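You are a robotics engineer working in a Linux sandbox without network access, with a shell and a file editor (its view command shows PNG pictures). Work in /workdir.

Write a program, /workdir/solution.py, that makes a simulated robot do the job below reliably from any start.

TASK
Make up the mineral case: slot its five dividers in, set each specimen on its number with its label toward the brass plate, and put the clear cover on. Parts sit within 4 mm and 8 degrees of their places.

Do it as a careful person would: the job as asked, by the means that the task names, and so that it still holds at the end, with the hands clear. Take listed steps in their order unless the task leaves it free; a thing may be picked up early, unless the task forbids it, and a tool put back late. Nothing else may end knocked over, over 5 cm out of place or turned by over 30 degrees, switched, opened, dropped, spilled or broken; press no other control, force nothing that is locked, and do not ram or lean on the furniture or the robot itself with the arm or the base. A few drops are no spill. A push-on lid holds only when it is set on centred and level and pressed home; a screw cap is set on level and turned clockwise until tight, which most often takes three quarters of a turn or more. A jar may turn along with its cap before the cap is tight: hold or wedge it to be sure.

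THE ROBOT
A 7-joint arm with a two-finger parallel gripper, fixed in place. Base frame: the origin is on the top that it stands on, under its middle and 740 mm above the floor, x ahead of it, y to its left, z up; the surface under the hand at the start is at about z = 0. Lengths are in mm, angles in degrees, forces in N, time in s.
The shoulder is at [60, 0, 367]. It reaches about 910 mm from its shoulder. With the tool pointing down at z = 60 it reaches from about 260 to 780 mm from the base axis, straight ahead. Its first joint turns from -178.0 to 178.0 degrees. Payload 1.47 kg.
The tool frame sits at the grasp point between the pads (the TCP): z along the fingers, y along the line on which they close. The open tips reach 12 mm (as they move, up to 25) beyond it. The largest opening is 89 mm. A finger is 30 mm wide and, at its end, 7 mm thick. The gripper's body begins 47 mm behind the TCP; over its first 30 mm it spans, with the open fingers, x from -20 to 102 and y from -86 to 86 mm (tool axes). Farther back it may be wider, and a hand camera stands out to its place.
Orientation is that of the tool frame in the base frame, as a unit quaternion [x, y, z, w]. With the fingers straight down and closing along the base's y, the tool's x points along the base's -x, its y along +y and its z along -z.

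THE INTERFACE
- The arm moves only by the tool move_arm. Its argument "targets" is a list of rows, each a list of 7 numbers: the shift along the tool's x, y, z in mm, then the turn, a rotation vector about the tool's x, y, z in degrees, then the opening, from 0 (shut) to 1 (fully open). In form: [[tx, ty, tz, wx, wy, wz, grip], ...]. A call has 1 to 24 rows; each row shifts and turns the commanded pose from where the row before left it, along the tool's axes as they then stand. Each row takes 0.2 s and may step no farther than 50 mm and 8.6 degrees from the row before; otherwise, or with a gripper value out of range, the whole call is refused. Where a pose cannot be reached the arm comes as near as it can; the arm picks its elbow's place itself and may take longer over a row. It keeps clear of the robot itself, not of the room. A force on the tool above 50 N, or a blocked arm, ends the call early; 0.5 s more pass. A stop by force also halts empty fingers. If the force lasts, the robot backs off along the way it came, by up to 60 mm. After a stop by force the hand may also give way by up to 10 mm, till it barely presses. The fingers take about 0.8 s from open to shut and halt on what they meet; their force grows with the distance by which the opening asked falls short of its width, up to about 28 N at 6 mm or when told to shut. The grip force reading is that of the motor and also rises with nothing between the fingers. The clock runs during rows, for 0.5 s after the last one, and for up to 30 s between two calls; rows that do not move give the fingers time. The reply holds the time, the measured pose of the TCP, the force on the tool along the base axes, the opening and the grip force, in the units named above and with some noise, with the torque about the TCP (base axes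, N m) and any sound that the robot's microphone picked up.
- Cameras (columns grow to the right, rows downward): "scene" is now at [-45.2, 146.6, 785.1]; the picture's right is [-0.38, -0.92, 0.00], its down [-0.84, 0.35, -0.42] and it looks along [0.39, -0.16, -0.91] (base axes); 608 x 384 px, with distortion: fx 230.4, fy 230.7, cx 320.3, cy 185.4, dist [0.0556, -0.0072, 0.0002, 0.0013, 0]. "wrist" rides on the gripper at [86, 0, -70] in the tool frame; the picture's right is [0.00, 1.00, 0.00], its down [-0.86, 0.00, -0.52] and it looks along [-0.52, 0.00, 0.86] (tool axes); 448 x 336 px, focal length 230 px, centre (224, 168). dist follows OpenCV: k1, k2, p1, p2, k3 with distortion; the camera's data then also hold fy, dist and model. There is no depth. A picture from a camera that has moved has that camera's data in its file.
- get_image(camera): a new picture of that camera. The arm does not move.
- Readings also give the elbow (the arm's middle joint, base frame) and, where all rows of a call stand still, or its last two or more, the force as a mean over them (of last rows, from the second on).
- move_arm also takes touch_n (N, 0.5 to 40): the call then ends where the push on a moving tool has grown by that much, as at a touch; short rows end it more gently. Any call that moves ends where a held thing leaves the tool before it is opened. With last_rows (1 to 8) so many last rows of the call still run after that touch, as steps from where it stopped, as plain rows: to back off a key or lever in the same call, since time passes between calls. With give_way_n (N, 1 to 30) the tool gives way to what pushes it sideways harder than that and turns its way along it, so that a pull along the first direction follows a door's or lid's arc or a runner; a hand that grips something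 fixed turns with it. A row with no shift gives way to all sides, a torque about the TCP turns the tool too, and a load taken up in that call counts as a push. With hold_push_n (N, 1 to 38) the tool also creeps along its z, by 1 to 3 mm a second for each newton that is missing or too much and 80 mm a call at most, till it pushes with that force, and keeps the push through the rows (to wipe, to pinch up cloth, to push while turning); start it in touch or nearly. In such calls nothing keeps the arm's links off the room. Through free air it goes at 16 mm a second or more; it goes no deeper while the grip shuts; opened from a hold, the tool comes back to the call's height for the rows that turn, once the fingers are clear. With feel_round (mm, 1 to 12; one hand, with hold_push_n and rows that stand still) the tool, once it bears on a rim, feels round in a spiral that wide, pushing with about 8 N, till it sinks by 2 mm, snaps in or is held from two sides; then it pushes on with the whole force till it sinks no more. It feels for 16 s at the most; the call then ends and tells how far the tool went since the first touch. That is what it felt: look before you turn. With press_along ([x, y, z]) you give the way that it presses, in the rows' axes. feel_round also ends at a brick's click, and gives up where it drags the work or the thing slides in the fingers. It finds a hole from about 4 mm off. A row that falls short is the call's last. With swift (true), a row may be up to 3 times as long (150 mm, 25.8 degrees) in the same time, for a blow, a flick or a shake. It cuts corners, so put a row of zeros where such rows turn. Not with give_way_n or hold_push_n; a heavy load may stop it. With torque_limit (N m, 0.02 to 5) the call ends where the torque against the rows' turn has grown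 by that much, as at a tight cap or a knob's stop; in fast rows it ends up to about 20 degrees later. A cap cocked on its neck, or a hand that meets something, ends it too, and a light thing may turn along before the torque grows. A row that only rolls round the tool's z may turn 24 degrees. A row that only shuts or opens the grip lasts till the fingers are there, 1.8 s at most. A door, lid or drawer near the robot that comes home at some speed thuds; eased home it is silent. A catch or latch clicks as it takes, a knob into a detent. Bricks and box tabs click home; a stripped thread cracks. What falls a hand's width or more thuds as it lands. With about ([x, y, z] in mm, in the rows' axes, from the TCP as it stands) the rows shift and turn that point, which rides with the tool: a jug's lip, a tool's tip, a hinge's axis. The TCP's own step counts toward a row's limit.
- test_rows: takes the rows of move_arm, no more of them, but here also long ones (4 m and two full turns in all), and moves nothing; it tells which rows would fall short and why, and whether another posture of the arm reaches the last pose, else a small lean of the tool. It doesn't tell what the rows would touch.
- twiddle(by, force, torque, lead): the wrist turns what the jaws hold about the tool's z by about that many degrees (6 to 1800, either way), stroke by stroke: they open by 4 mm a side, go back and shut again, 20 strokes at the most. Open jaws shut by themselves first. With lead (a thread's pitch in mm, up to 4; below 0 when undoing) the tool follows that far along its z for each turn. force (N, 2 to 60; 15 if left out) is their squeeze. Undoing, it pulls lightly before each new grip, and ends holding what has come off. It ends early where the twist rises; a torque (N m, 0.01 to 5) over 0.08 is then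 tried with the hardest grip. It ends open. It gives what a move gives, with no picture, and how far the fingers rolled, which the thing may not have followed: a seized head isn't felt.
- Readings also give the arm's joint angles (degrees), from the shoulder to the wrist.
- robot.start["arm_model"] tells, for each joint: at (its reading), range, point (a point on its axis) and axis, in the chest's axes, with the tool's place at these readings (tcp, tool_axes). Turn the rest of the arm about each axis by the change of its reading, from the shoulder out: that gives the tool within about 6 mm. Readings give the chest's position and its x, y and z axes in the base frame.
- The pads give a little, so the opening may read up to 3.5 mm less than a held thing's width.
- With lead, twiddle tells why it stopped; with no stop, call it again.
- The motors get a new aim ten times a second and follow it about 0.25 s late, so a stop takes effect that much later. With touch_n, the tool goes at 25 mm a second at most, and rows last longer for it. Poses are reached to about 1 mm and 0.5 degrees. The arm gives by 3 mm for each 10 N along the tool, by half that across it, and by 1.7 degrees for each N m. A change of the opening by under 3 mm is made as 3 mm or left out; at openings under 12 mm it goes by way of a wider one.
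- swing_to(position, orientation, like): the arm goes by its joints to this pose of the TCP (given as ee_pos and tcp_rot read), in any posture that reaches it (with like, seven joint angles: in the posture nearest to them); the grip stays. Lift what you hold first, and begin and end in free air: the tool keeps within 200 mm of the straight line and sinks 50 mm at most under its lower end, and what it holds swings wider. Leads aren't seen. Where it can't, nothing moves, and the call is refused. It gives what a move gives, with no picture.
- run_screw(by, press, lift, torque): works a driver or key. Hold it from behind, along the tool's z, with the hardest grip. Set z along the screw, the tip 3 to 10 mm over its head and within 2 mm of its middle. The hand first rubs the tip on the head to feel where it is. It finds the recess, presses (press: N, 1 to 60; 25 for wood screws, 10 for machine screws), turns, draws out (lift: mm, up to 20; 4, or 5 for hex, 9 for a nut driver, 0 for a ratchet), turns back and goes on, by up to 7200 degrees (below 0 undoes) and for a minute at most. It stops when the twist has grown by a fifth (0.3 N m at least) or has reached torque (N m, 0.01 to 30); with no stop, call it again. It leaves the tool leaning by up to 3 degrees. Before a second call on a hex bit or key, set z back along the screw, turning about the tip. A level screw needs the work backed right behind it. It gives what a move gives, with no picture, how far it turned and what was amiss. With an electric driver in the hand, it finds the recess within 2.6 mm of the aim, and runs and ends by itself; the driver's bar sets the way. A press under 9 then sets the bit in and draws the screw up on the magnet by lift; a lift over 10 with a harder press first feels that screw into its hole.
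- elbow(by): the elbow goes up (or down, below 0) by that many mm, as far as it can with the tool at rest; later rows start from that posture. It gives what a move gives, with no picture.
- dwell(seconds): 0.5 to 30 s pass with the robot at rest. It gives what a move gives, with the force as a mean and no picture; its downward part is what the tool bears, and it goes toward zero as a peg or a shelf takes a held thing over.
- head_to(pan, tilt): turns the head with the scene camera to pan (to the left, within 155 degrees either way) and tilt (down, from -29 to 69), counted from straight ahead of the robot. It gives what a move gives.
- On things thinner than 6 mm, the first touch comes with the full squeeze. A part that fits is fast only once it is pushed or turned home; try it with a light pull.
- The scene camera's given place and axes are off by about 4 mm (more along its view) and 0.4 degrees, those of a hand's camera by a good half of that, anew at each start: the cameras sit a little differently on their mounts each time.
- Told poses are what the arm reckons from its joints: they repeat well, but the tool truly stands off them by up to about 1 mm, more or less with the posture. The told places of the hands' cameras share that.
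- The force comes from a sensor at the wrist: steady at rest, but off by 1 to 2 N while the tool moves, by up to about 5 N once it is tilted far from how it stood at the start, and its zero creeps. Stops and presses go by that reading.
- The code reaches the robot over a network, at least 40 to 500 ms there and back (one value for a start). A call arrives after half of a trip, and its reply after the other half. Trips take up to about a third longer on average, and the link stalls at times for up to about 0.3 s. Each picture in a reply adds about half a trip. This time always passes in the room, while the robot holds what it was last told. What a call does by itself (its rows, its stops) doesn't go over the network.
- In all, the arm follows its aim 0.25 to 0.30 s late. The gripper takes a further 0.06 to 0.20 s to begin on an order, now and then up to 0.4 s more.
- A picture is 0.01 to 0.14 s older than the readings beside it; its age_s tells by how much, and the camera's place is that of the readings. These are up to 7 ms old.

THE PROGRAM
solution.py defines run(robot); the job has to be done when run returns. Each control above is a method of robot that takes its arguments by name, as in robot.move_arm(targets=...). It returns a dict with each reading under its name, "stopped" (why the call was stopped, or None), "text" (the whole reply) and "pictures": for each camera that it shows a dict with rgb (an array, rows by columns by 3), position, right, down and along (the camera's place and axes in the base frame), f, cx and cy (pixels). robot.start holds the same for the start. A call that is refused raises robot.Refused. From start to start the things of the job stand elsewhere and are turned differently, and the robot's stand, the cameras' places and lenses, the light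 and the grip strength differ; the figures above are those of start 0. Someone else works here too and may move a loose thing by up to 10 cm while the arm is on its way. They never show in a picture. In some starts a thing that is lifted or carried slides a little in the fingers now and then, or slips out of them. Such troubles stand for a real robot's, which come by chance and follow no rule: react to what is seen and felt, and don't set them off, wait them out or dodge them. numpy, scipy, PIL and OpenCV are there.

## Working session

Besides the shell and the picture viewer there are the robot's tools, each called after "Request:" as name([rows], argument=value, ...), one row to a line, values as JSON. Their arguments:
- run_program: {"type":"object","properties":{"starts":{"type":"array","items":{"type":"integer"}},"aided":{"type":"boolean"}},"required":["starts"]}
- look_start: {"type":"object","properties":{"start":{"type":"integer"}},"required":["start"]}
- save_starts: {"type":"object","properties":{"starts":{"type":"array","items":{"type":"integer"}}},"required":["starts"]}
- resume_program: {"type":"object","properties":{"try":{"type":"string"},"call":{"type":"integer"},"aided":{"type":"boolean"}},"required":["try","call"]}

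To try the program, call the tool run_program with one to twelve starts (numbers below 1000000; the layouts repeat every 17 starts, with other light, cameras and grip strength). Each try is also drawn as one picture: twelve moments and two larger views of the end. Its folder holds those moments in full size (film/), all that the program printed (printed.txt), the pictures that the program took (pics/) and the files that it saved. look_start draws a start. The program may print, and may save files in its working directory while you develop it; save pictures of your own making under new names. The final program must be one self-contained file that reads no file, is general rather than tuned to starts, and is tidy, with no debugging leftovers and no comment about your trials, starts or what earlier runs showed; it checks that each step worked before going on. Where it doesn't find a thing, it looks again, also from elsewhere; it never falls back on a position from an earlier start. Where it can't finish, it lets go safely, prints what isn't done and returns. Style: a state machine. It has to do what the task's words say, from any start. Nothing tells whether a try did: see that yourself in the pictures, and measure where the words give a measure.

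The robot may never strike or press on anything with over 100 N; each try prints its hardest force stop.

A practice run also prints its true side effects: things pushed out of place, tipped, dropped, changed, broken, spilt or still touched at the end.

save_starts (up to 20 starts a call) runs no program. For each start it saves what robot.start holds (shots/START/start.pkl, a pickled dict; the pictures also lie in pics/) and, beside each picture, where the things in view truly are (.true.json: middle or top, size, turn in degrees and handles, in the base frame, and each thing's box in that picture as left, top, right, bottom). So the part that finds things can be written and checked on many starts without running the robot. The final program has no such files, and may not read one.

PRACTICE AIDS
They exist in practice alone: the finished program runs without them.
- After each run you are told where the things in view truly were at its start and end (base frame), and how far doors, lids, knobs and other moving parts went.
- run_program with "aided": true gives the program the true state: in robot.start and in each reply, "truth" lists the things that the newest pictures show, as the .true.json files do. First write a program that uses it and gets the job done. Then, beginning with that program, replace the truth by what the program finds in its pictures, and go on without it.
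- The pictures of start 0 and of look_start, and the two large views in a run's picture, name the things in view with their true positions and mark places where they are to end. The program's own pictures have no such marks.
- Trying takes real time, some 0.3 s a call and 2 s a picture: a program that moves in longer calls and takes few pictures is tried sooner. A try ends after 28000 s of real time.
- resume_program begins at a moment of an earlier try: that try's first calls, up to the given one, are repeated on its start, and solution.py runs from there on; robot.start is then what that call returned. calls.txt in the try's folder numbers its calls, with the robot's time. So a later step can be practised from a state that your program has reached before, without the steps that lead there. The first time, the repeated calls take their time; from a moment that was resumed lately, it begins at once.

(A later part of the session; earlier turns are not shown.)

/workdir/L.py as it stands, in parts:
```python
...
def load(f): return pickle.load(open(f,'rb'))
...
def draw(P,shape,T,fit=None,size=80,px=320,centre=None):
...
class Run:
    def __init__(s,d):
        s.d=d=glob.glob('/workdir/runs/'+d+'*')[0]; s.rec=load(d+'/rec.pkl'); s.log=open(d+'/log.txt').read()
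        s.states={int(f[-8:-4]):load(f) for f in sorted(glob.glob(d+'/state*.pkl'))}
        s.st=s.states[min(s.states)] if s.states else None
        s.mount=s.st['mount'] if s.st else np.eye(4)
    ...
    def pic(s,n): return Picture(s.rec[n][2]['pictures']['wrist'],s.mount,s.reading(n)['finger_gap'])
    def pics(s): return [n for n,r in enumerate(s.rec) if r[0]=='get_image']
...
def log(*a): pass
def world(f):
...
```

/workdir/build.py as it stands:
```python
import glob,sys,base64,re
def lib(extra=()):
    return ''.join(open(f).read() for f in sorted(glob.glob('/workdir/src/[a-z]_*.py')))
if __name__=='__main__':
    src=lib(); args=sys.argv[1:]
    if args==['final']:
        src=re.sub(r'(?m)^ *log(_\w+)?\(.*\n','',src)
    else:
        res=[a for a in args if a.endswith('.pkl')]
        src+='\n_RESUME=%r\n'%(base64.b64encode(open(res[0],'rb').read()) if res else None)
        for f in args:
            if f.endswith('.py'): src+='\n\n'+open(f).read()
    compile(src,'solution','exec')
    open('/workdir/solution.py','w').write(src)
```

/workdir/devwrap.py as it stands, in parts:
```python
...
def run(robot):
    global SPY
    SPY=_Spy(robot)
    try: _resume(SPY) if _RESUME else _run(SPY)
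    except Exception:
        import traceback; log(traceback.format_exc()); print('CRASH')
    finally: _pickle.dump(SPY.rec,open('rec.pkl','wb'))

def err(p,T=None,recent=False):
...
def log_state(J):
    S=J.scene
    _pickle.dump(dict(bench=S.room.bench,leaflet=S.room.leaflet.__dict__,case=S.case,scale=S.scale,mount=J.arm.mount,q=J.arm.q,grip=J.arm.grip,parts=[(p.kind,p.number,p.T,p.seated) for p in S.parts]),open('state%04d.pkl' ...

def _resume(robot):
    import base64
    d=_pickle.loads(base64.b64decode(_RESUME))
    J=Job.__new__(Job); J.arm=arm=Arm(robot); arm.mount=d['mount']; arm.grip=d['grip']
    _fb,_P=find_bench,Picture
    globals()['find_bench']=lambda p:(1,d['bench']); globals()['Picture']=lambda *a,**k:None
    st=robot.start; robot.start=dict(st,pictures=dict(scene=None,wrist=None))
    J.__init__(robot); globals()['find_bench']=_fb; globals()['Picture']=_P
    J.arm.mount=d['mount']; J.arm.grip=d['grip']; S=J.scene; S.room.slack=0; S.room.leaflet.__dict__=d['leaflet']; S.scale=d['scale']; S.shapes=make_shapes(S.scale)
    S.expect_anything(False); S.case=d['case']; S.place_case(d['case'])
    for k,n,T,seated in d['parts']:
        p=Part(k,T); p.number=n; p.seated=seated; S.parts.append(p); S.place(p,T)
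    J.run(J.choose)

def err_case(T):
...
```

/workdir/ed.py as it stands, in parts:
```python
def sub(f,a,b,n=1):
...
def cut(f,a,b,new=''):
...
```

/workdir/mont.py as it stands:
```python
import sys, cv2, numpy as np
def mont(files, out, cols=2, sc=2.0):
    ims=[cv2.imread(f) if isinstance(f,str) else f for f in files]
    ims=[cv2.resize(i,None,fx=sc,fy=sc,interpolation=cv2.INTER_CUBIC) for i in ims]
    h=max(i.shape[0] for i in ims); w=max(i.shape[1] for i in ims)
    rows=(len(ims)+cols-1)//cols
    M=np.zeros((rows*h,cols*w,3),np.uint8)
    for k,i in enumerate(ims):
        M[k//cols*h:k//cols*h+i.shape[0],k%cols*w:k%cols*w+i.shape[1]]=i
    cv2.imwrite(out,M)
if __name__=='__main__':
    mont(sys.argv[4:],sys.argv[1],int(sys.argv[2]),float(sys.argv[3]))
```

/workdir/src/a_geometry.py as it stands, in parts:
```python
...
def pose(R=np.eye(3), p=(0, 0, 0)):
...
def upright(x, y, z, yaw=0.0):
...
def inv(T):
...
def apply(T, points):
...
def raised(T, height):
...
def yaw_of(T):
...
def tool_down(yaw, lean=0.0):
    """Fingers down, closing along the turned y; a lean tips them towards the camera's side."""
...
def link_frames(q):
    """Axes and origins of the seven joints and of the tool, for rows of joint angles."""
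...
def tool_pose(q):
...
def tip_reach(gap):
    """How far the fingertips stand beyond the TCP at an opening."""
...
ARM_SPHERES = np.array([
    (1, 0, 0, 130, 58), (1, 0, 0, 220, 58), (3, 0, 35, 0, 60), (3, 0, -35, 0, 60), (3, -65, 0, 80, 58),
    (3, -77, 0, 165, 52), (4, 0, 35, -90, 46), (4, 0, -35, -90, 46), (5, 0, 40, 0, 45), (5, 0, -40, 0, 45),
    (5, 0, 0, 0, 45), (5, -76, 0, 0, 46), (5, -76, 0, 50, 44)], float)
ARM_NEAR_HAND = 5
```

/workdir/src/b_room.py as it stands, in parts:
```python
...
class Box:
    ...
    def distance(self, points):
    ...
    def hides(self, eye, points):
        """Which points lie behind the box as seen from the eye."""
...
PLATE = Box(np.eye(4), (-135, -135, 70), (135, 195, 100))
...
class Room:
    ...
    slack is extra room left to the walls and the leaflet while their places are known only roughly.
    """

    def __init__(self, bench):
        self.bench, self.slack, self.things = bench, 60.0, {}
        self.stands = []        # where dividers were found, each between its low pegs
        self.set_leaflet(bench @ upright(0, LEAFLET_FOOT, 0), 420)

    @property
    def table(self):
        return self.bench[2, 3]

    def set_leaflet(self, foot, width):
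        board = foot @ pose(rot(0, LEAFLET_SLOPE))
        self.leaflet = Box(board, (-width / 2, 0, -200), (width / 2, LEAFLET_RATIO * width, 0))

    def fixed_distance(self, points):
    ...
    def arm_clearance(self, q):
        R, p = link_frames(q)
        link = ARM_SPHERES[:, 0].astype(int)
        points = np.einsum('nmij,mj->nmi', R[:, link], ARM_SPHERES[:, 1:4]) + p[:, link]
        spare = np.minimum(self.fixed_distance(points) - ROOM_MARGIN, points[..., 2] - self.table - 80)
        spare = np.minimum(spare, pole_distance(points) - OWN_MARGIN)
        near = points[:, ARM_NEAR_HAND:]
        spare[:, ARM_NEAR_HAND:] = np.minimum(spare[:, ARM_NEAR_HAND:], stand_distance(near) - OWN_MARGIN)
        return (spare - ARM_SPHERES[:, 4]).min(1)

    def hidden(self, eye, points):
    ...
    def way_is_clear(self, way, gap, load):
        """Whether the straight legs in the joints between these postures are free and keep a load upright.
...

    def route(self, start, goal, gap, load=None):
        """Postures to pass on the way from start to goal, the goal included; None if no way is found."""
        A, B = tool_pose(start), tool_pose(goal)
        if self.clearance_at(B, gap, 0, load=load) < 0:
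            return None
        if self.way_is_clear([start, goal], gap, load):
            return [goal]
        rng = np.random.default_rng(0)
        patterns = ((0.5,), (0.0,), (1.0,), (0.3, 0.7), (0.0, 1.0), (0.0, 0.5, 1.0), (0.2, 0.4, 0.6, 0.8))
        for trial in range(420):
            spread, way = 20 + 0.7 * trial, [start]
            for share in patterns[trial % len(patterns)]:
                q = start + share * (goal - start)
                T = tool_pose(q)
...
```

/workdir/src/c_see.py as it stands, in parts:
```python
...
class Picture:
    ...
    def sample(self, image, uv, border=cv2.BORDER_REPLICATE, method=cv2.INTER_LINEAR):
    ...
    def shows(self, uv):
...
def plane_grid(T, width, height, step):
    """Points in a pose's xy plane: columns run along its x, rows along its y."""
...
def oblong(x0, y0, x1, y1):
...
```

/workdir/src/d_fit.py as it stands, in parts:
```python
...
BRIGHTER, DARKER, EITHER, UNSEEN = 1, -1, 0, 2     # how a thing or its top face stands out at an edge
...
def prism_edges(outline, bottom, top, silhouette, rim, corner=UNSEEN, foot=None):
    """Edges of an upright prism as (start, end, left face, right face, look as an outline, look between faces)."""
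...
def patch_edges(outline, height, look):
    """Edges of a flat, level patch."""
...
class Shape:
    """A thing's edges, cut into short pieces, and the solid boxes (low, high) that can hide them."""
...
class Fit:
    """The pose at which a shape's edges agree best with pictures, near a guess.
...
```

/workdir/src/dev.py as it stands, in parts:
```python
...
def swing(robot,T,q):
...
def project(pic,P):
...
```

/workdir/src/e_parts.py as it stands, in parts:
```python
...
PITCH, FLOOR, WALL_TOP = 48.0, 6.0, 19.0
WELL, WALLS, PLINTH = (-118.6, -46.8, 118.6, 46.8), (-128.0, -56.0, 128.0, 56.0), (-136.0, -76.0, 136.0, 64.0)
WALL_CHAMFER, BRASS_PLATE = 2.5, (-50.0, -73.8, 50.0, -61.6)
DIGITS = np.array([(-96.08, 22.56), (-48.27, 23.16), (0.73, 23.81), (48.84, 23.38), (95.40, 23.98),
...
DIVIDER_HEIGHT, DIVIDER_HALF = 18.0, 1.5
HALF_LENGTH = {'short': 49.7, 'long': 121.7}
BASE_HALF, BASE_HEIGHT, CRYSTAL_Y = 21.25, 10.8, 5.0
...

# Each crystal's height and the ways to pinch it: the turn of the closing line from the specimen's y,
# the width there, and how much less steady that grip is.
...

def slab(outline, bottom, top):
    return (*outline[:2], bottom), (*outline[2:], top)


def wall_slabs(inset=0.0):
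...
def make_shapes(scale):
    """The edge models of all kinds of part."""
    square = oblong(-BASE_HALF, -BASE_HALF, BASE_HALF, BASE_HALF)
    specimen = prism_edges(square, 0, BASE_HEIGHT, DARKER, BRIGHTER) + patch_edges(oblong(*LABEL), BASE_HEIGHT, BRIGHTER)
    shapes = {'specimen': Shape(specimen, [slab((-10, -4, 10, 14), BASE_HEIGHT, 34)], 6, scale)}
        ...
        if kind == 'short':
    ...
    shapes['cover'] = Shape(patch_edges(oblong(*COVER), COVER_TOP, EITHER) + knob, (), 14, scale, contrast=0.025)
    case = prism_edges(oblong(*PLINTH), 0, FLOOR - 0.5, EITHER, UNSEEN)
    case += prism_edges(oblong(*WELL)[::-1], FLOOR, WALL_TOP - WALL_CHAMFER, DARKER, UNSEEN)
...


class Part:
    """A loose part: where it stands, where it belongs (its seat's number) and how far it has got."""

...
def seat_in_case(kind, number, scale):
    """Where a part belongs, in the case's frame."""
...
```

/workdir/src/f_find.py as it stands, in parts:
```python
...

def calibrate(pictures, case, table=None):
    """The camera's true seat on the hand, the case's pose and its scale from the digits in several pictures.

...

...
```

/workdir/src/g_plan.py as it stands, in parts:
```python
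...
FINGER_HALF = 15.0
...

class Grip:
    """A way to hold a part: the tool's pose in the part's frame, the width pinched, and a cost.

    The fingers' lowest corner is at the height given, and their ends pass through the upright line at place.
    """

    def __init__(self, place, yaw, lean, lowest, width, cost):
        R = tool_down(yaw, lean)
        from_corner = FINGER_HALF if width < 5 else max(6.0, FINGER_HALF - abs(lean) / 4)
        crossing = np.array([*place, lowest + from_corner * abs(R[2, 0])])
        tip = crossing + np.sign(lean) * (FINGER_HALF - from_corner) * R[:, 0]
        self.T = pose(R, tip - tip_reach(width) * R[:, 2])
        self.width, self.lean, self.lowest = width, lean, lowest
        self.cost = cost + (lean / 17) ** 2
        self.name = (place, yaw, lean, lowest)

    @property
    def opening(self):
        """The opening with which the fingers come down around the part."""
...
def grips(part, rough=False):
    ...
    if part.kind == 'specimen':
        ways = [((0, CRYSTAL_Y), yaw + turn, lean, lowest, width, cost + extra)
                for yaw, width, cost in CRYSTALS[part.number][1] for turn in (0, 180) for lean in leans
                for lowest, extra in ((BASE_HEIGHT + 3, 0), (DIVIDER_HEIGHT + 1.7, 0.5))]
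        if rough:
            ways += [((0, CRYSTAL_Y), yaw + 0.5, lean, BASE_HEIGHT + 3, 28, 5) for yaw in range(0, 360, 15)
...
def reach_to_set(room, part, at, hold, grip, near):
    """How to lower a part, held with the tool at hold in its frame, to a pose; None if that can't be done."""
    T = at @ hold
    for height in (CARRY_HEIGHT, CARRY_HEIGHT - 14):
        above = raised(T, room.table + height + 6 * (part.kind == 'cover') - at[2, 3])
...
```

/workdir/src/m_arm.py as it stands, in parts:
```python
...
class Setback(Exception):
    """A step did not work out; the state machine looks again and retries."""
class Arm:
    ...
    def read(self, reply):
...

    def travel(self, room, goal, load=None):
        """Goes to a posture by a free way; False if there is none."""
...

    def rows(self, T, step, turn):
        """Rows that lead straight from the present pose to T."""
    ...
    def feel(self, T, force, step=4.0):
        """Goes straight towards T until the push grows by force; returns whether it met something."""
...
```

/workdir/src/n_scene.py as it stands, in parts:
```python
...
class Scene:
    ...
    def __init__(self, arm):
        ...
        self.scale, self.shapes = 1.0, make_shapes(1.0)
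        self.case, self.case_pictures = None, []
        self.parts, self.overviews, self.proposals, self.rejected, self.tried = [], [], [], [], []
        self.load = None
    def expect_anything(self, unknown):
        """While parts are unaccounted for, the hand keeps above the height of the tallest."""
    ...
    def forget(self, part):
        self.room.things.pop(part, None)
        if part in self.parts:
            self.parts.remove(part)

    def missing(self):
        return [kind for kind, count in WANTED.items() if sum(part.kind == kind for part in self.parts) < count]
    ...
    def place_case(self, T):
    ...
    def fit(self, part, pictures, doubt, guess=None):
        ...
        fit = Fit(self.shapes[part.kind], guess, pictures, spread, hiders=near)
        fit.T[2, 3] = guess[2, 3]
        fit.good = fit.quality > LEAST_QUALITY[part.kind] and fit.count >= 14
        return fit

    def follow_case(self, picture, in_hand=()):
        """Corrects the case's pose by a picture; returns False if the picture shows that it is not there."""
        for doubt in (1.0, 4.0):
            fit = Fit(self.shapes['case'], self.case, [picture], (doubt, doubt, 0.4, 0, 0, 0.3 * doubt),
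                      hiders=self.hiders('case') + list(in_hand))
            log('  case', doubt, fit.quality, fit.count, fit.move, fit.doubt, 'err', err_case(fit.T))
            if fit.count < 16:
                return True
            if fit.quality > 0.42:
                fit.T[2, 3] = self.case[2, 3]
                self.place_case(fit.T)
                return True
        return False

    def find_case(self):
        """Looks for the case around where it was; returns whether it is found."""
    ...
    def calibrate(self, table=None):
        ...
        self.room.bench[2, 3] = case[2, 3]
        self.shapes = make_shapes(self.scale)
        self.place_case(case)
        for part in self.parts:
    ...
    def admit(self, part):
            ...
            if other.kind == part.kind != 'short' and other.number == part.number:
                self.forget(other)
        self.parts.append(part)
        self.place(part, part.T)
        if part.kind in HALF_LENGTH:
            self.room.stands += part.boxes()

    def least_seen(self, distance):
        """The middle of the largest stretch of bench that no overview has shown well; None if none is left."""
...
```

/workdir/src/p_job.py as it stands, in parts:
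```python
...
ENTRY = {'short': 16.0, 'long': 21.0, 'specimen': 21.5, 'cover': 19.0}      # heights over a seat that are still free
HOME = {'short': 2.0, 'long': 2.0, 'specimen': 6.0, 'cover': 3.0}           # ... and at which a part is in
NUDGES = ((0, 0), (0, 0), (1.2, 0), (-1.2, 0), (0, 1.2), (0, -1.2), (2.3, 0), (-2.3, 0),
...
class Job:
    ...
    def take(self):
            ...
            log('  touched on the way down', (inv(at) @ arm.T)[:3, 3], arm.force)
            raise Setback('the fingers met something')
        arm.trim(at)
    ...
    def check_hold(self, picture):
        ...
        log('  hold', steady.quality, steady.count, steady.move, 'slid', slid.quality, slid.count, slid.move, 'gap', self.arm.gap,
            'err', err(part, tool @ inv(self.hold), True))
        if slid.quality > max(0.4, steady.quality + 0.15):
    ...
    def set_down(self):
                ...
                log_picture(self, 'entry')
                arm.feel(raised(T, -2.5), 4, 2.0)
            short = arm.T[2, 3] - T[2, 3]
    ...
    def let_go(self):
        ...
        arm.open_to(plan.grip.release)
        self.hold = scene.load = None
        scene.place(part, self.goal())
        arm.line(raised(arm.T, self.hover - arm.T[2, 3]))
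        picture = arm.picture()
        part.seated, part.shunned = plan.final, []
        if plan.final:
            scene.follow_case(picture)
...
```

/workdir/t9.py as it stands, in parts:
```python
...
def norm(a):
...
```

```bash
cd /workdir && python3 - <<'E'
from L import *
o=load('runs/018_start102/probe.pkl')
from collections import Counter
print(Counter(r[3] for r in o))
for r in o:
    if r[3]!='ok': print(r[0].round(),r[1].round(),tool_pose(r[1])[:3,3].round())
Q=np.array([r[1] for r in o if r[3]=='ok']); print(Q.min(0),Q.max(0)); 
d=np.array([np.abs(r[1]-r[2]).max() for r in o if r[3]=='ok']); print(np.percentile(d,[50,90,99,100]))
for r in o:
    if r[3]=='ok' and np.abs(r[1]-r[2]).max()>5: print(r[0].round(),r[1].round(),r[2].round())
E
```

```text
Counter({'ok': 381, 'it found no way there; nothing moved': 37, "the arm was blocked (arm near the robot's body); the commanded pose is now the measured one": 2})
[ -74.   19.   20.  161. -142.  -25.   12.] [ -85.  -23.   82.  162. -148.  -27.   69.] [222.  -8. 124.]
[ -74.   19.   20.  161. -142.  -25.   12.] [-72. -20.  68. 170.  59.  26.  84.] [303. -74. 115.]
[  48.  -17.   -6.  172. -135.   -2.  127.] [   2.  -23.   53.  171. -112.   -1.  -30.] [212. 202. 130.]
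[ 15. -14. -39. 173. -51.  21. -72.] [-89. -20.  39. 176.  66.  62.  18.] [248. -44. 139.]
[  68.   -9.  -13.  161.    8.   41. -159.] [  21.  -18.   37.  176. -132.    3.  165.] [175. 169. 110.]
[-38.   4. -12. 151.   6.  61.   3.] [-31. -23.  -2. 176.  55.  26.  66.] [ 291. -108.  149.]
[  11.  -20.  -63.  163.  -16.   65. -162.] [  2. -13. -28. 175.  52.  16.  57.] [285. -79. 111.]
[ -52.  -20.    1.  173. -150.   -5.  146.] [ -55.  -22.   65.  164. -137.  -27.  162.] [230.  75. 135.]
[ 20.   0. -10. 154. 163. -28. 111.] [   7.  -17.   43.  169.  148.   -8. -105.] [271.  84. 144.]
[ 44. -17. -46. 176. -35.  16.  -8.] [-53. -18.  53. 174.  23.  43. -18.] [202. -26. 105.]
[  83.  -16.  -52.  172.  141.  -20. -156.] [  18.  -28.   41.  175.   46.   38. -138.] [189. 175. 135.]
[-44. -25.  32. 173.  30.  30. 116.] [-58.   6.  86. 164. 161. -16. 141.] [203.  57. 104.]
[ -80.   -6.   41.  168.  135.   -3. -112.] [  43.  -12.  -40.  171.  152.  -19. -123.] [188. -29. 116.]
[ -39.    9.    0.  157. -154.  -21.   37.] [ 12. -14.  11. 177.  46.   8. -60.] [312.  57. 124.]
[ 45. -17.  19. 175. -11.  20.  87.] [-56.  -4.  29. 175.  66.  -2. -45.] [ 228. -183.  102.]
[ 59.   6.  -3. 166. 119. -26. 161.] [-60. -24.  62. 175.  53.  27. -63.] [271. -61. 112.]
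[ 61. -23.  -6. 174. -22.  37. 142.] [-92. -23.  66. 171.  34.  45. 156.] [ 194. -104.  111.]
[ -57.   -8.    7.  171.   55.   31. -146.] [-13.  -9.  60. 171. -45.  32. 150.] [255.  91. 103.]
[  46.   -6.    2.  157.   14.   46. -159.] [-103.  -21.   61.  170.   34.   40.  162.] [ 181. -151.  112.]
[  46.   -6.    2.  157.   14.   46. -159.] [ -9. -17.  57. 172.   5.  44. 153.] [192.  62. 111.]
[  20.  -17.  -16.  171.    2.   38. -158.] [  66.  -23.  -47.  174.  121.   11. -165.] [276. 129. 131.]
[  20.  -17.  -16.  171.    2.   38. -158.] [-69. -26.  47. 177.  25.  23.  69.] [ 233. -154.  131.]
[ 82. -25. -36. 171. -35.  51. -14.] [-62. -17.  71. 173. -68.  28. 153.] [285. -90. 118.]
[-25.  -8. -16. 169.  13.  52.  12.] [-105.  -22.   47.  173.   79.   61.   27.] [ 270. -127.  150.]
[  31.   21.  -54.  162. -124.  -36.  -14.] [-111.  -22.   76.  169. -114.  -22.  132.] [245. -64. 107.]
[ -98.  -16.   59.  162. -137.  -25.  -60.] [ -56.  -30.   75.  166. -134.  -10.   12.] [288.  29. 123.]
[  79.   11.  -81.  157. -156.  -26.  148.] [ -46.  -19.   22.  177.   48.   47. -159.] [224.  -1. 119.]
[-93.   9.  70. 160. 131. -18.  91.] [ -33.  -25.   24.  175.    6.   26. -111.] [294. -80. 149.]
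[-91.   8.  68. 161. 120. -15.  78.] [ -31.  -14.    5.  165.   14.   43. -159.] [279. -80. 146.]
[ 51. -20. -47. 174.  47.  26.  47.] [  39.  -13.  -87.  157.  162.  -28. -102.] [ 174. -131.  134.]
[ -9. -26. -55. 171. -53.  48. 162.] [-45. -26.  57. 171.  53.  35.  54.] [303.   9. 132.]
[ 44.   0.  -9. 159. 156. -34. -29.] [-54. -15.  52. 171.  71.  28.  51.] [308. -18. 113.]
[ 95.   2. -14. 172. 128. -21. 167.] [-32. -13.  83. 166. 160. -19. 117.] [222.  30. 130.]
[-17. -18. -41. 168.  22.  36.  54.] [ -64.  -20.   62.  170. -126.  -11.  -18.] [258.  12. 110.]
[ -38.   -4.   -2.  168.   12.   21. -149.] [ -86.  -15.   52.  173.  126.   14. -123.] [ 219. -191.  117.]
[ -19.  -15.   19.  176.   63.   53. -158.] [-84. -11.  48. 171.  84.  29.  39.] [ 270. -134.  108.]
[ 94. -20. -81. 164. 155. -26. -92.] [-58. -20.  51. 175.  64.  14. -51.] [ 293. -110.  128.]
[ 27.  16.   9. 146.   6.  61.   6.] [ 72. -19. -31. 174. 147.   0.   9.] [213. 140. 120.]
[-16. -17. -22. 177. -57.  23. 120.] [  26.  -19.   -5.  176.   64.   30. -132.] [260. 138. 137.]
[-160.18  -62.11  -91.05  137.61 -167.25  -43.51 -165.  ] [153.44  31.75  92.97 177.94 165.22  69.37 171.  ]
[ 2.06  5.8  13.91 23.06]
[  17.  -13.  -21.  171.  149.  -19. -104.] [ 86.   9. -78. 160. 153. -21. -63.] [ 83.   7. -74. 160. 148. -22. -57.]
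[ -74.   19.   20.  161. -142.  -25.   12.] [  47.  -16.   -2.  171. -140.   -2.  135.] [  48.  -17.   -6.  172. -135.   -2.  127.]
[ 37.  18. -34. 145.  -8.  54. 159.] [ 99.  -2. -14. 164. -42.  54. 162.] [ 87.  -2.  -2. 164. -42.  53. 162.]
[ 52. -20.  -3. 171.  -2.  31.  -4.] [ -69.  -11.   58.  164. -141.  -32. -144.] [ -63.   -9.   53.  163. -144.  -31. -140.]
[  62.  -12.  -17.  166.  154.  -23. -103.] [ 40.  -4. -31. 163.  35.  43.  27.] [ 34.  -4. -26. 163.  36.  43.  27.]
[-28. -25.  13. 175.  -6.  55. 161.] [-52.  -2.  43. 155.  -5.  48.  -9.] [-46.  -2.  37. 155.  -6.  48.  -9.]
[ -30.   -8.   -2.  165.   31.   59. -161.] [-40.  -2. -19. 159.  15.  55.  12.] [-48.  -2. -10. 159.  16.  55.  12.]
[-48.  -2. -10. 159.  16.  55.  12.] [ 54.   5. -17. 155. -13.  59.  -9.] [ 49.   5. -12. 155. -14.  59.  -8.]
[ 27.  -6.   8. 168.  -2.  33.  -6.] [ -52.  -19.    6.  172. -158.   -5.  159.] [ -52.  -20.    1.  173. -150.   -5.  146.]
[ -52.  -20.    1.  173. -150.   -5.  146.] [ -60.   -3.  -16.  154.   17.   52. -159.] [ -50.   -3.  -26.  154.   17.   52. -158.]
[  10.  -13.  -15.  177.  -16.   15. -146.] [ 39.   0. -29. 154. 163. -28. 111.] [ 20.   0. -10. 154. 163. -28. 111.]
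[-73.  -5.  48. 166. 133. -18. 119.] [  98.  -14.  -88.  161.  159.  -28. -129.] [  98.  -18.  -85.  162.  153.  -29. -120.]
[-63. -17.  16. 173.  10.  30.  -5.] [-19.   3. -21. 160. -11.  44.  -9.] [-31.   2.  -9. 160. -12.  44.  -8.]
[  42.   -4.  -57.  170.   53.   47. -162.] [ 34.   2. -50. 160. -28.  56. 165.] [ 27.   2. -43. 160. -28.  56. 165.]
[113. -26. -79. 159. 130. -40. -27.] [  80.  -14.  -52.  172.  145.  -19. -162.] [  83.  -16.  -52.  172.  141.  -20. -156.]
[  27.  -26.   15.  174.   30.   46. -149.] [ 78.   8. -18. 152. 163. -23. -66.] [ 67.   8.  -6. 152. 159. -24. -61.]
[ 22. -25. -60. 174. -41.  29. -96.] [ 76. -20. -38. 171. -61.  49. 147.] [ 71. -19. -33. 171. -60.  47. 146.]
[ 10. -18.  11. 178.   2.  24. -35.] [  58.  -23.  -78.  168. -163.  -13.  -96.] [  58.  -22.  -80.  168. -159.  -13. -102.]
[ 38. -31. -56. 173. -51.  34.  59.] [-82.  -3.  18. 162.  -9.  36. -15.] [-76.  -3.  11. 162.  -9.  36. -15.]
[ 61. -23.  -6. 174. -22.  37. 142.] [   9.  -18.  -45.  171.  111.   -3. -138.] [   3.  -17.  -38.  172.  108.   -1. -133.]
[-24.  -8.  -0. 174.  -5.  12.  41.] [   3.   10.  -47.  158. -147.  -20. -144.] [  -4.    9.  -40.  158. -150.  -19. -140.]
[  -4.    9.  -40.  158. -150.  -19. -140.] [ -34.  -13.   25.  172.   57.   20. -111.] [ -29.  -13.   19.  173.   54.   20. -110.]
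[  29.  -28.  -39.  174.   -5.   54. -147.] [ -11.  -18.   23.  171.  143.   -7. -114.] [  -9.  -19.   25.  172.  135.   -7. -103.]
[  6. -20.  19. 169.  15.  56.   3.] [  51.   -6.   -3.  158.   14.   45. -159.] [  46.   -6.    2.  157.   14.   46. -159.]
[  20.  -17.  -16.  171.    2.   38. -158.] [153.  13. -84. 163. 161. -28. -45.] [152.  11. -81. 164. 157. -29. -39.]
[ -64.    6.    7.  150.   24.   54. -162.] [-73.   2.  31. 154. -17.  48. -15.] [-62.   2.  20. 154. -17.  47. -16.]
[ 82. -25. -36. 171. -35.  51. -14.] [ 50. -15. -50. 176. -54.  22. 138.] [ 45. -14. -45. 176. -50.  21. 136.]
[ 45. -14. -45. 176. -50.  21. 136.] [  71.   -2.  -52.  156. -157.  -28. -114.] [  64.   -2.  -46.  156. -156.  -28. -115.]
[  -6.  -16.  -47.  175.  -42.   18. -129.] [ 45.  -2.  -9. 165. -41.  31. -33.] [ 39.  -2.  -2. 165. -41.  31. -33.]
[ -52.  -17.   34.  171.   62.   33. -128.] [   4.    3.  -12.  160.   40.   39. -156.] [ -12.    3.    4.  160.   40.   38. -155.]
[ 29.  12.   7. 145.   6.  62.   6.] [ 27.  -8. -12. 172. -51.  47. 162.] [ 22.  -8.  -6. 172. -50.  47. 162.]
[  40.    8.  -57.  162. -141.  -22.   27.] [  77.    9.  -78.  157. -160.  -25.  153.] [  79.   11.  -81.  157. -156.  -26.  148.]
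[ -46.   -7.   -1.  174. -139.  -23.   33.] [  7.  -9.  -3. 169. -68.  50. 153.] [  2.  -9.   2. 169. -68.  49. 153.]
[-160.  -17.   93.  164. -133.  -45.   -2.] [ 87.  -2. -72. 164. -55.  53. 162.] [ 82.  -1. -66. 164. -55.  52. 162.]
[ -9. -26. -55. 171. -53.  48. 162.] [ -16.    1.   39.  152.   21.   59. -162.] [   3.    1.   21.  152.   22.   60. -162.]
[ 22. -16. -50. 171. -46.  36. 162.] [  8.  -2.  15. 165. -26.  42. -18.] [ 16.  -2.   7. 164. -27.  42. -18.]
[  50.  -21.  -78.  158.  -24.   60. -162.] [ 97.  -8. -55. 162. -46.  59. -18.] [ 90.  -7. -48. 162. -45.  58. -19.]
[ -68.  -14.   -0.  172.   37.   22. -107.] [ 66.   1. -32. 159. 157. -33. -30.] [ 44.   0.  -9. 159. 156. -34. -29.]
[ -74.  -10.   83.  156. -152.  -23.  -37.] [-21.  -8.  24. 173.  18.  14. -75.] [-16.  -8.  18. 173.  15.  14. -74.]
[ 70. -17. -42. 171. -43.  32. -38.] [   3.  -25.  -84.  170. -158.    6.  105.] [   3.  -26.  -86.  170. -155.    7.   99.]
[-15.  -6.  86. 159. -10.  40. -26.] [ -50.  -13.   23.  172.   31.   35. -159.] [ -46.  -13.   18.  172.   29.   34. -158.]
[  6.   4.   1. 150.  26.  59.  18.] [-10.  -6.  -1. 161.  14.  47.  15.] [ -3.  -6.  -8. 161.  13.  47.  15.]
[ -4. -16.  50. 171. -15.  57. 156.] [ -45.   -4.    5.  168.   13.   21. -150.] [ -38.   -4.   -2.  168.   12.   21. -149.]
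[ 99.  16.  -2. 159. 135. -30. 171.] [ 14.  -2. -14. 167. 125. -26. 144.] [ 22.  -2. -22. 167. 124. -27. 144.]
[ -8.  -5. -29. 169. -76.  37. -27.] [115.   2. -70. 161.  -4.  47.  -6.] [110.   2. -64. 161.  -4.  47.  -6.]
[   5.  -16.  -29.  171.  -13.   34. -164.] [  21.  -11.  -26.  172.  140.    7. -162.] [  17.  -11.  -21.  173.  138.    7. -159.]
[ 15.   8. -12. 153. -10.  51.  -9.] [-79.   3.   7. 156.  17.  53.  12.] [-71.   2.  -0. 156.  18.  53.  11.]
[-15.   5.  17. 158.  -4.  59.   0.] [-30.  -5. -13. 160.  -8.  47.  -6.] [-37.  -5.  -7. 160.  -7.  47.  -7.]
[  19.  -17.  -35.  176.  -35.   16. -154.] [ 94. -17. -82. 164. 160. -25. -99.] [ 94. -20. -81. 164. 155. -26. -92.]
[-108.   15.   22.  156. -148.  -23. -150.] [  90.    6.  -84.  156. -159.  -30. -159.] [  85.    5.  -78.  156. -161.  -30. -156.]
[ 65. -18. -36. 173. -41.  46. -16.] [-51.  -2.  19. 163.  26.  59.  12.] [-42.  -2.  10. 162.  26.  58.  12.]
[-116.  -17.   51.  164. -151.  -24.   -8.] [ -71.   -2.  -14.  174. -116.  -18.   27.] [ -76.   -2.   -9.  174. -114.  -18.   25.]
```

```bash
cd /workdir && cat > x.py <<'E'
from L import *
o=load('runs/018_start102/probe.pkl'); y=np.array([r[3]!='ok' for r in o])
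def seg(a,b,n=12): return a[:,None]+(b-a)[:,None]*np.linspace(0,1,n)[None,:,None]
def feats(q):
    R,p=link_frames(q); at=lambda k,v:p[:,k]+R[:,k]@np.array(v,float); N=len(q); one=np.ones((N,1))
    parts={'fore':seg(at(3,(-77,0,60)),p[:,4]),'foreline':seg(p[:,3],p[:,4]),'wrist':p[:,4:5],'l6':seg(p[:,5],p[:,6]),'l6b':seg(at(5,(-76,0,0)),p[:,6]),'hand':seg(p[:,6],p[:,7]),'cam':at(7,(90,0,-75))[:,None],'elbow':p[:,3:4],'upper':seg(p[:,1],p[:,3])}
    obs={'col':seg(one*(60,0,100),one*(60,0,367)),'col0':seg(one*(0,0,100),one*(0,0,367)),'pole':seg(one*(-100,160,100),one*(-100,160,850),30),'head':(one*(-70,155,800))[:,None],'up':seg(p[:,1],p[:,2])}
    F={a+'-'+b:np.linalg.norm(A[:,:,None]-B[:,None],axis=-1).min((1,2)) for a,A in parts.items() for b,B in obs.items()}
    for a,A in parts.items(): F[a+'-plate']=PLATE.distance(A).min(1); F[a+'-x']=A[...,0].min(1)
    for k in range(7): F['q%d'%k]=q[:,k]; F['-q%d'%k]=-q[:,k]
    return F
G=feats(np.array([r[1] for r in o])); Pm=[feats(np.linspace(r[0],r[1],30)) for r in o]
F={**{'goal '+k:v for k,v in G.items()},**{'path '+k:np.array([p[k].min() for p in Pm]) for k in G}}
left=y.copy()
for it in range(4):
    res=[]
    for k,v in F.items():
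        thr=np.sort(v[~y])[2]; res.append(((v[left]<thr).sum(),k,thr))
    res.sort(reverse=True); print(left.sum(),[(a,b,round(c)) for a,b,c in res[:4]]); _,k,thr=res[0]; print(np.sort(F[k][left]).round()[:30],np.sort(F[k][~y]).round()[:12]); left&=F[k]>=thr
for r,l in zip(o,left):
    if l: print(r[0].round(),r[1].round(),r[3][:10])
E
python3 x.py | sed 's/np.int64//g'
```

```text
39 [((4), 'path upper-pole', 144), ((4), 'path elbow-pole', 144), ((4), 'goal upper-pole', 144), ((4), 'goal foreline-pole', 144)]
[128. 130. 142. 142. 145. 147. 153. 155. 158. 158. 159. 164. 164. 167. 167. 170. 175. 177. 178. 180. 188. 189. 193. 194. 194. 195. 199. 205. 206. 207.] [127. 129. 144. 144. 145. 147. 147. 147. 147. 148. 150. 151.]
35 [((2), 'path wrist-plate', 205), ((2), 'path l6b-col', 119), ((2), 'path foreline-plate', 205), ((2), 'path fore-plate', 205)]
[203. 203. 223. 230. 242. 246. 254. 265. 265. 265. 266. 267. 267. 268. 268. 268. 268. 271. 271. 275. 276. 276. 276. 277. 277. 280. 281. 281. 284. 285.] [203. 205. 205. 205. 215. 217. 217. 218. 223. 224. 225. 226.]
33 [((2), 'path l6b-col', 119), ((2), 'goal fore-head', 225), ((1), 'path upper-head', 191), ((1), 'path l6b-up', 119)]
[118. 118. 123. 125. 125. 138. 138. 143. 148. 152. 153. 154. 167. 171. 181. 182. 182. 183. 185. 187. 201. 205. 205. 207. 207. 209. 210. 217. 218. 220.] [118. 118. 119. 119. 120. 120. 125. 125. 125. 125. 128. 128.]
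31 [((2), 'goal fore-head', 225), ((1), 'path upper-head', 191), ((1), 'path l6b-pole', 190), ((1), 'path l6b-col0', 169)]
[207. 225. 227. 236. 252. 262. 282. 283. 283. 291. 295. 296. 297. 299. 302. 306. 306. 312. 324. 335. 337. 338. 339. 339. 341. 345. 348. 349. 364. 367.] [203. 225. 225. 225. 230. 231. 231. 232. 235. 237. 239. 239.]
[ 15. -14. -39. 173. -51.  21. -72.] [-89. -20.  39. 176.  66.  62.  18.] it found n
[-38.   4. -12. 151.   6.  61.   3.] [-31. -23.  -2. 176.  55.  26.  66.] it found n
[  11.  -20.  -63.  163.  -16.   65. -162.] [  2. -13. -28. 175.  52.  16.  57.] it found n
[ 20.   0. -10. 154. 163. -28. 111.] [   7.  -17.   43.  169.  148.   -8. -105.] it found n
[ 44. -17. -46. 176. -35.  16.  -8.] [-53. -18.  53. 174.  23.  43. -18.] it found n
[-44. -25.  32. 173.  30.  30. 116.] [-58.   6.  86. 164. 161. -16. 141.] it found n
[ -80.   -6.   41.  168.  135.   -3. -112.] [  43.  -12.  -40.  171.  152.  -19. -123.] it found n
[ -39.    9.    0.  157. -154.  -21.   37.] [ 12. -14.  11. 177.  46.   8. -60.] it found n
[ 45. -17.  19. 175. -11.  20.  87.] [-56.  -4.  29. 175.  66.  -2. -45.] it found n
[ 59.   6.  -3. 166. 119. -26. 161.] [-60. -24.  62. 175.  53.  27. -63.] it found n
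[ 61. -23.  -6. 174. -22.  37. 142.] [-92. -23.  66. 171.  34.  45. 156.] it found n
[ -57.   -8.    7.  171.   55.   31. -146.] [-13.  -9.  60. 171. -45.  32. 150.] it found n
[  46.   -6.    2.  157.   14.   46. -159.] [-103.  -21.   61.  170.   34.   40.  162.] it found n
[  46.   -6.    2.  157.   14.   46. -159.] [ -9. -17.  57. 172.   5.  44. 153.] it found n
[  20.  -17.  -16.  171.    2.   38. -158.] [  66.  -23.  -47.  174.  121.   11. -165.] it found n
[  20.  -17.  -16.  171.    2.   38. -158.] [-69. -26.  47. 177.  25.  23.  69.] it found n
[ 82. -25. -36. 171. -35.  51. -14.] [-62. -17.  71. 173. -68.  28. 153.] it found n
[-25.  -8. -16. 169.  13.  52.  12.] [-105.  -22.   47.  173.   79.   61.   27.] it found n
[  31.   21.  -54.  162. -124.  -36.  -14.] [-111.  -22.   76.  169. -114.  -22.  132.] it found n
[  79.   11.  -81.  157. -156.  -26.  148.] [ -46.  -19.   22.  177.   48.   47. -159.] it found n
[-91.   8.  68. 161. 120. -15.  78.] [ -31.  -14.    5.  165.   14.   43. -159.] the arm wa
[ 51. -20. -47. 174.  47.  26.  47.] [  39.  -13.  -87.  157.  162.  -28. -102.] it found n
[ 44.   0.  -9. 159. 156. -34. -29.] [-54. -15.  52. 171.  71.  28.  51.] it found n
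[ 95.   2. -14. 172. 128. -21. 167.] [-32. -13.  83. 166. 160. -19. 117.] it found n
[-17. -18. -41. 168.  22.  36.  54.] [ -64.  -20.   62.  170. -126.  -11.  -18.] it found n
[ -38.   -4.   -2.  168.   12.   21. -149.] [ -86.  -15.   52.  173.  126.   14. -123.] it found n
[ -19.  -15.   19.  176.   63.   53. -158.] [-84. -11.  48. 171.  84.  29.  39.] it found n
[ 94. -20. -81. 164. 155. -26. -92.] [-58. -20.  51. 175.  64.  14. -51.] it found n
[-16. -17. -22. 177. -57.  23. 120.] [  26.  -19.   -5.  176.   64.   30. -132.] it found n
```

```bash
cd /workdir && cat > x.py <<'E'
from L import *
from scipy.optimize import minimize
o=[r for r in load('runs/018_start102/probe.pkl') if 'blocked' not in r[3]]; y=np.array([r[3]!='ok' for r in o])
Q=np.array([r[1] for r in o]); R,p=link_frames(Q)
def dist(x,a,b): return np.linalg.norm(p[:,a]+R[:,a]@x[:3]-p[:,b]-R[:,b]@x[3:6],axis=1)
left=y.copy(); rng=np.random.default_rng(0)
for it in range(3):
    res=[]
    for a in (3,4,5,7):
        for b in (0,1,2):
            def loss(x):
                d=(dist(x,a,b)-x[6])/2; s=1/(1+np.exp(np.clip(d,-30,30)))
                return -np.log(s[left]+.15).sum()-np.log(1-s[~y]+1e-3).sum()+((x[6]-110)/25)**2+(x[:6]**2).sum()/2e4
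            best=min((minimize(loss,np.r_[rng.normal(0,40,6)+(np.r_[-77,0,200,0,0,0] if a==3 else 0),120],method='BFGS',options=dict(maxiter=120)) for _ in range(8)),key=lambda r:r.fun)
            d=dist(best.x,a,b)<best.x[6]; res.append((best.fun,a,b,best.x,d[left].sum(),d[~y].sum()))
    res.sort(key=lambda r:r[0]); print(left.sum())
    for r in res[:3]: print('  ',r[1:3],r[3].round(),r[4],r[5])
    _,a,b,x,*_=res[0]; left&=dist(x,a,b)>=x[6]
for r,l in zip(o,left):
    if l: print(r[0].round(),r[1].round())
E
python3 x.py
```

```text
37
   (5, 1) [-24. -14.  24.   5. 109. -78. 124.] 26 0
   (4, 0) [-15.  -7. -48.   6.  89.  23. 120.] 26 0
   (4, 1) [-16.  -4. -22.  14.  90. -21. 123.] 26 0
11
   (5, 1) [ -4. -29. -22.  24. -13. -19. 119.] 6 0
   (4, 1) [ -9. -26.  16.  31. -20. -61. 112.] 7 0
   (4, 2) [  0.  -0.  -0.  -0.   0.  -0. 110.] 0 0
5
   (5, 1) [-34.  13.   2.  48. -53.  20. 103.] 2 0
   (4, 1) [-15. -15.   5.  37.  -6. -50. 114.] 2 0
   (5, 0) [ 18. -27.  30.   5.  13. -12. 110.] 1 0
[ -74.   19.   20.  161. -142.  -25.   12.] [ -85.  -23.   82.  162. -148.  -27.   69.]
[  79.   11.  -81.  157. -156.  -26.  148.] [ -46.  -19.   22.  177.   48.   47. -159.]
[ 51. -20. -47. 174.  47.  26.  47.] [  39.  -13.  -87.  157.  162.  -28. -102.]
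```

```bash
cd /workdir && python3 - <<'E'
from ed import *
sub('src/a_geometry.py',"ARM_NEAR_HAND = 5\n",'''ARM_NEAR_HAND = 5
# A point of the wrist (link 4), a point of the shoulder's housing (link 1) and how far apart they must stay.
WRIST_TO_SHOULDER = (((-16, -4, -22), (14, 90, -21), 126), ((-9, -26, 16), (31, -20, -61), 117))
''')
sub('src/b_room.py','''        return (spare - ARM_SPHERES[:, 4]).min(1)
''','''        spare = (spare - ARM_SPHERES[:, 4]).min(1)
        for wrist, housing, least in WRIST_TO_SHOULDER:
            spare = np.minimum(spare, np.linalg.norm(p[:, 4] + R[:, 4] @ wrist - p[:, 1] - R[:, 1] @ housing, axis=1) - least)
        return spare
''')
sub('src/b_room.py','''    def route(self, start, goal, gap, load=None):
        """Postures to pass on the way from start to goal, the goal included; None if no way is found."""''',
'''    def route(self, start, goal, gap, load=None, variant=0):
        """Postures to pass on the way from start to goal, the goal included; None if no way is found."""''')
sub('src/b_room.py',"        if self.way_is_clear([start, goal], gap, load):","        if variant == 0 and self.way_is_clear([start, goal], gap, load):")
sub('src/b_room.py',"default_rng(0)","default_rng(variant)")
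cut('src/m_arm.py','    def travel','    def rows','''    def swing(self, q):
        """Goes straight in the joints to a posture; False if the robot refuses."""
        T = tool_pose(q)
        try:
            self.read(self.robot.swing_to(position=T[:3, 3].tolist(), like=q.tolist(),
                                          orientation=Rotation.from_matrix(T[:3, :3]).as_quat().tolist()))
        except self.robot.Refused:
            log('refused', self.q, q)
            return False
        if self.stopped:
            raise Setback(self.stopped)
        return True

    def travel(self, room, goal, load=None):
        """Goes to a posture by a free way; False if there is none."""
        for variant in range(2):
            way = room.route(self.q, goal, self.gap, load, variant)
            if way is None:
                log('no route', self.q, goal)
                return False
            if all(self.swing(q) for q in way):
                return True
        return False

''')
# case model
sub('src/e_parts.py',"(-118.6, -46.8, 118.6, 46.8), (-128.0, -56.0, 128.0, 56.0), (-136.0, -76.0, 136.0, 64.0)","(-118.3, -46.4, 118.3, 46.4), (-127.8, -55.8, 127.8, 55.8), (-136.2, -76.2, 136.2, 64.2)")
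sub('src/e_parts.py',"WALL_CHAMFER, BRASS_PLATE = 2.5,","WALL_CHAMFER, BRASS_PLATE = 2.8,")
cut('src/e_parts.py',"    case = prism_edges(oblong(*PLINTH)","class Part",'''    shapes['case'] = case_shape(scale)
    return shapes


def case_shape(scale, digits=(), dividers=()):
    """The case's edge model, with outlines of digits on its floor and the tops of the dividers that are in."""
    edges = prism_edges(oblong(*PLINTH), 0, FLOOR - 0.5, EITHER, UNSEEN)
    edges += prism_edges(oblong(*WELL)[::-1], FLOOR, WALL_TOP - WALL_CHAMFER, DARKER, UNSEEN)
    edges += patch_edges(oblong(*BRASS_PLATE), FLOOR + 0.4, EITHER)
    for outline in digits:
        edges += patch_edges(outline, FLOOR, DARKER)
    for part in dividers:
        half = HALF_LENGTH[part.kind]
        top = np.c_[oblong(-half, -DIVIDER_HALF, half, DIVIDER_HALF), np.zeros(4)]
        top = apply(seat_in_case(part.kind, part.number, 1.0), top)[:, :2]
        edges += patch_edges(top, FLOOR + DIVIDER_HEIGHT, BRIGHTER)[::2]
    return Shape(edges, wall_slabs(1.2), 9, scale)


''')
sub('src/f_find.py',"def calibrate(",'''def digit_outlines(pictures, case, scale):
    """The outlines of the digits on the case's floor, with the ink to their left."""
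    step = 0.25
    grid = plane_grid(raised(case, FLOOR), 224 * scale, 80 * scale, step * scale)
    inks = []
    for picture in pictures:
        uv = picture.project(grid)
        light = picture.sample(picture.rgb.mean(2), uv, method=cv2.INTER_CUBIC)
        paper = cv2.morphologyEx(cv2.GaussianBlur(light, (0, 0), 3), cv2.MORPH_CLOSE, np.ones((45, 45)))
        inks.append(np.ma.array(1 - light / (paper + 1), mask=~picture.shows(uv) | PLATE.hides(picture.eye, grid)))
    ink = np.ma.median(np.ma.stack(inks), axis=0).filled(0)
    contours, _ = cv2.findContours(np.uint8(ink > 0.47 * np.percentile(ink, 97)), cv2.RETR_LIST, cv2.CHAIN_APPROX_NONE)
    return [(cv2.approxPolyDP(contour, 1.4, True)[::-1, 0] - (np.array(ink.shape[::-1]) - 1) / 2) * step
            for contour in contours if 20 < cv2.contourArea(contour) * step ** 2 < 700]


def calibrate(''')
sub('src/n_scene.py',"        self.case, self.case_pictures = None, []","        self.case, self.case_pictures, self.digits = None, [], []")
sub('src/n_scene.py',"        self.shapes = make_shapes(self.scale)\n        self.place_case(case)","        self.shapes, self.digits = make_shapes(self.scale), digit_outlines(self.case_pictures, case, self.scale)\n        self.place_case(case)")
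cut('src/n_scene.py','    def follow_case','    def find_case','''    def follow_case(self, picture, in_hand=()):
        """Corrects the case's pose by a picture; returns False if the picture shows that it is not there."""
        shape = case_shape(self.scale, self.digits, [part for part in self.parts if part.seated and part.kind in HALF_LENGTH])
        near, far = (Fit(shape, self.case, [picture], (doubt, doubt, 0.15, 0, 0, 0.3 * doubt),
                         hiders=self.hiders('case') + list(in_hand)) for doubt in (0.6, 4.0))
        log('  case', near.quality, near.count, near.move, 'far', far.quality, far.move, 'err', err_case(near.T))
        fit = far if far.quality > near.quality + 0.05 else near
        if fit.count < 25:
            return True
        if fit.quality > 0.4:
            self.place_case(upright(*fit.T[:2, 3], self.case[2, 3], yaw_of(fit.T)))
        return fit.quality > 0.4

''')
sub('src/n_scene.py',"        fit.T[2, 3] = guess[2, 3]\n","        fit.T = upright(*fit.T[:2, 3], guess[2, 3], yaw_of(fit.T))\n")
sub('src/n_scene.py','''        if part in self.parts:
            self.parts.remove(part)
''','''        if part in self.parts:
            self.parts.remove(part)
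            self.lost.append(part)
''')
sub('src/n_scene.py',"self.parts, self.overviews, self.proposals, self.rejected, self.tried = [], [], [], [], []","self.parts, self.lost = [], []\n        self.overviews, self.proposals, self.rejected, self.tried = [], [], [], []")
sub('src/n_scene.py','''                self.forget(other)
        self.parts.append(part)
''','''                self.forget(other)
        for other in self.lost[:]:
            if other.kind == part.kind and (part.kind == 'short' or other.number == part.number):
                part.failures, part.shunned = other.failures, other.shunned
                self.lost.remove(other)
        self.parts.append(part)
''')
# grips
cut('src/e_parts.py',"# Each crystal's height and","def slab(",'''# Each crystal's height, the height up to which its sides stand upright, and the ways to pinch it:
# the turn of the closing line from the specimen's y, the width there, and how much less steady that grip is.
CRYSTALS = (
    (37, 20, ((0, 23.5, 0.5), (90, 26, 0.5))),
    (37, 26, ((0, 14.5, 0), (90, 24, 6))),
    (34, 26, ((0, 20.5, 0), (90, 24, 6))),
    (34, 26, ((0, 22, 0), (90, 22, 0))),
    (37, 26, ((90, 21, 0), (30, 21, 0.3), (150, 21, 0.3))),
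    (37, 26, ((0, 19, 0), (90, 24, 0))),
    (39, 23, ((90, 18, 0), (30, 18, 0.3), (150, 18, 0.3))),
    (38, 23, ((0, 17.5, 0), (90, 22, 2))),
    (36, 23, ((90, 21.5, 0), (30, 21.5, 0.3), (150, 21.5, 0.3))),
    (34, 19, ((0, 23, 0.5), (90, 28, 0.5))),
)


''')
cut('src/g_plan.py','class Grip','    @property','''class Grip:
    """A way to hold a part: the tool's pose in the part's frame, the width pinched, and a cost.

    The fingers' lowest corner is at the height given, and their ends pass through the upright line at place;
    they should do so below firm. early is how far above its seat the part is let go, to spare the dividers.
    """

    def __init__(self, place, yaw, lean, lowest, width, cost, firm=np.inf, early=0.0):
        R = tool_down(yaw, lean)
        from_corner = FINGER_HALF if width < 5 else max(6.0, FINGER_HALF - abs(lean) / 4)
        crossing = np.array([*place, lowest + from_corner * abs(R[2, 0])])
        tip = crossing + np.sign(lean) * (FINGER_HALF - from_corner) * R[:, 0]
        self.T = pose(R, tip - tip_reach(width) * R[:, 2])
        self.width, self.lean, self.early = width, lean, early
        self.cost = cost + (lean / 17) ** 2 + 2 * max(0, crossing[2] - firm)
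        self.name = (place, yaw, lean, lowest)

''')
cut('src/g_plan.py',"        ways = [((0, CRYSTAL_Y), yaw + turn","        if rough:",'''        _, firm, pinches = CRYSTALS[part.number]
        low, high = BASE_HEIGHT + 3, DIVIDER_HEIGHT + 1.7
        ways = [((0, CRYSTAL_Y), yaw + turn, lean, lowest, width, cost + extra, firm, early)
                for yaw, width, cost in pinches for turn in (0, 180) for lean in leans
                for lowest, early, extra in ((low, 0, 0), (high, 0, 0.5), (high - 3, 3, 1.2), (low, high - low, 2.2))]
''')
sub('src/g_plan.py',"    T = at @ hold\n    for height in","    at = raised(at, grip.early)\n    T = at @ hold\n    for height in")
sub('src/p_job.py',"'specimen': 6.0,","'specimen': 7.5,")
sub('src/p_job.py',"                arm.feel(raised(T, -2.5), 4, 2.0)","                arm.feel(raised(T, plan.grip.early if plan.final and plan.grip.early else -2.5), 4, 2.0)")
sub('src/p_job.py','''            raise Setback('the fingers met something')''','''            part.shunned.append(grip.name)
            raise Setback('the fingers met something')''')
sub('src/p_job.py','''        self.hold = scene.load = None
        self.hint''','''        if self.hold is not None:
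            part.shunned.append(self.plan.grip.name)
        self.hold = scene.load = None
        self.hint''')
sub('src/p_job.py',"""            'err', err(part, tool @ inv(self.hold), True))""","""            'err', err(part, tool @ inv(self.hold), True), 'then', err(part, steady.T, True))""")
sub('src/p_job.py',"        part.seated, part.shunned = plan.final, []\n","        part.seated = plan.final\n")
sub('devwrap.py',"    finally: _pickle.dump(SPY.rec,open('rec.pkl','wb'))","    finally:\n        for k in range(0,len(SPY.rec),150): _pickle.dump(SPY.rec[k:k+150],open('rec%04d.pkl'%k,'wb'))")
sub('devwrap.py',"case=S.case,","case=S.case,digits=S.digits,")
sub('devwrap.py',"S.expect_anything(False);","S.expect_anything(False); S.digits=d['digits'];")
sub('L.py',"s.rec=load(d+'/rec.pkl');","s.rec=sum((load(f) for f in sorted(glob.glob(d+'/rec*.pkl'))),[]);")
E
cat > x.py <<'E'
from L import *
o=load('runs/018_start102/probe.pkl'); S,_=world('runs/017_start102/state0074.pkl')
y=np.array([r[3]!='ok' for r in o]); g=S.room.arm_clearance(np.array([r[1] for r in o])); w=np.array([S.room.way_is_clear([r[0],r[1]],20,None) for r in o])
print('bad passed',((g>0)&w&y).sum(),'good banned',((g<=0)&~y).sum(),(~w&~y).sum())
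R=Run('017_start104'); P=[R.pic(n) for n in R.pics()[:7]]
M,C,s,_=calibrate(P,upright(216.8,354.9,-1.1,-86.11))
for p in P: p.mount=M
t=time.time(); D=digit_outlines(P[3:],C,s); print(time.time()-t,len(D),sum(map(len,D))); sh=case_shape(s,D); print(time.time()-t)
ims=[]
for p in P[3:5]:
    t=time.time(); f=Fit(sh,C,[p],(.6,.6,.15,0,0,.2)); print(f.quality,f.count,f.move,time.time()-t); ims.append(draw(p,sh,f.T,f,330,620))
mont(ims,'view/a.png',2,1)
E
python3 x.py
```

```text
bad passed 5 good banned 5 21
0.27102112770080566 17 330
0.2787916660308838
0.8483361701718073 458 [-0.36 -0.13  0.11 -0.    0.   -0.01] 0.06823253631591797
0.8709311185514591 464 [ 0.08 -0.17  0.02 -0.   -0.    0.01] 0.06508016586303711
```

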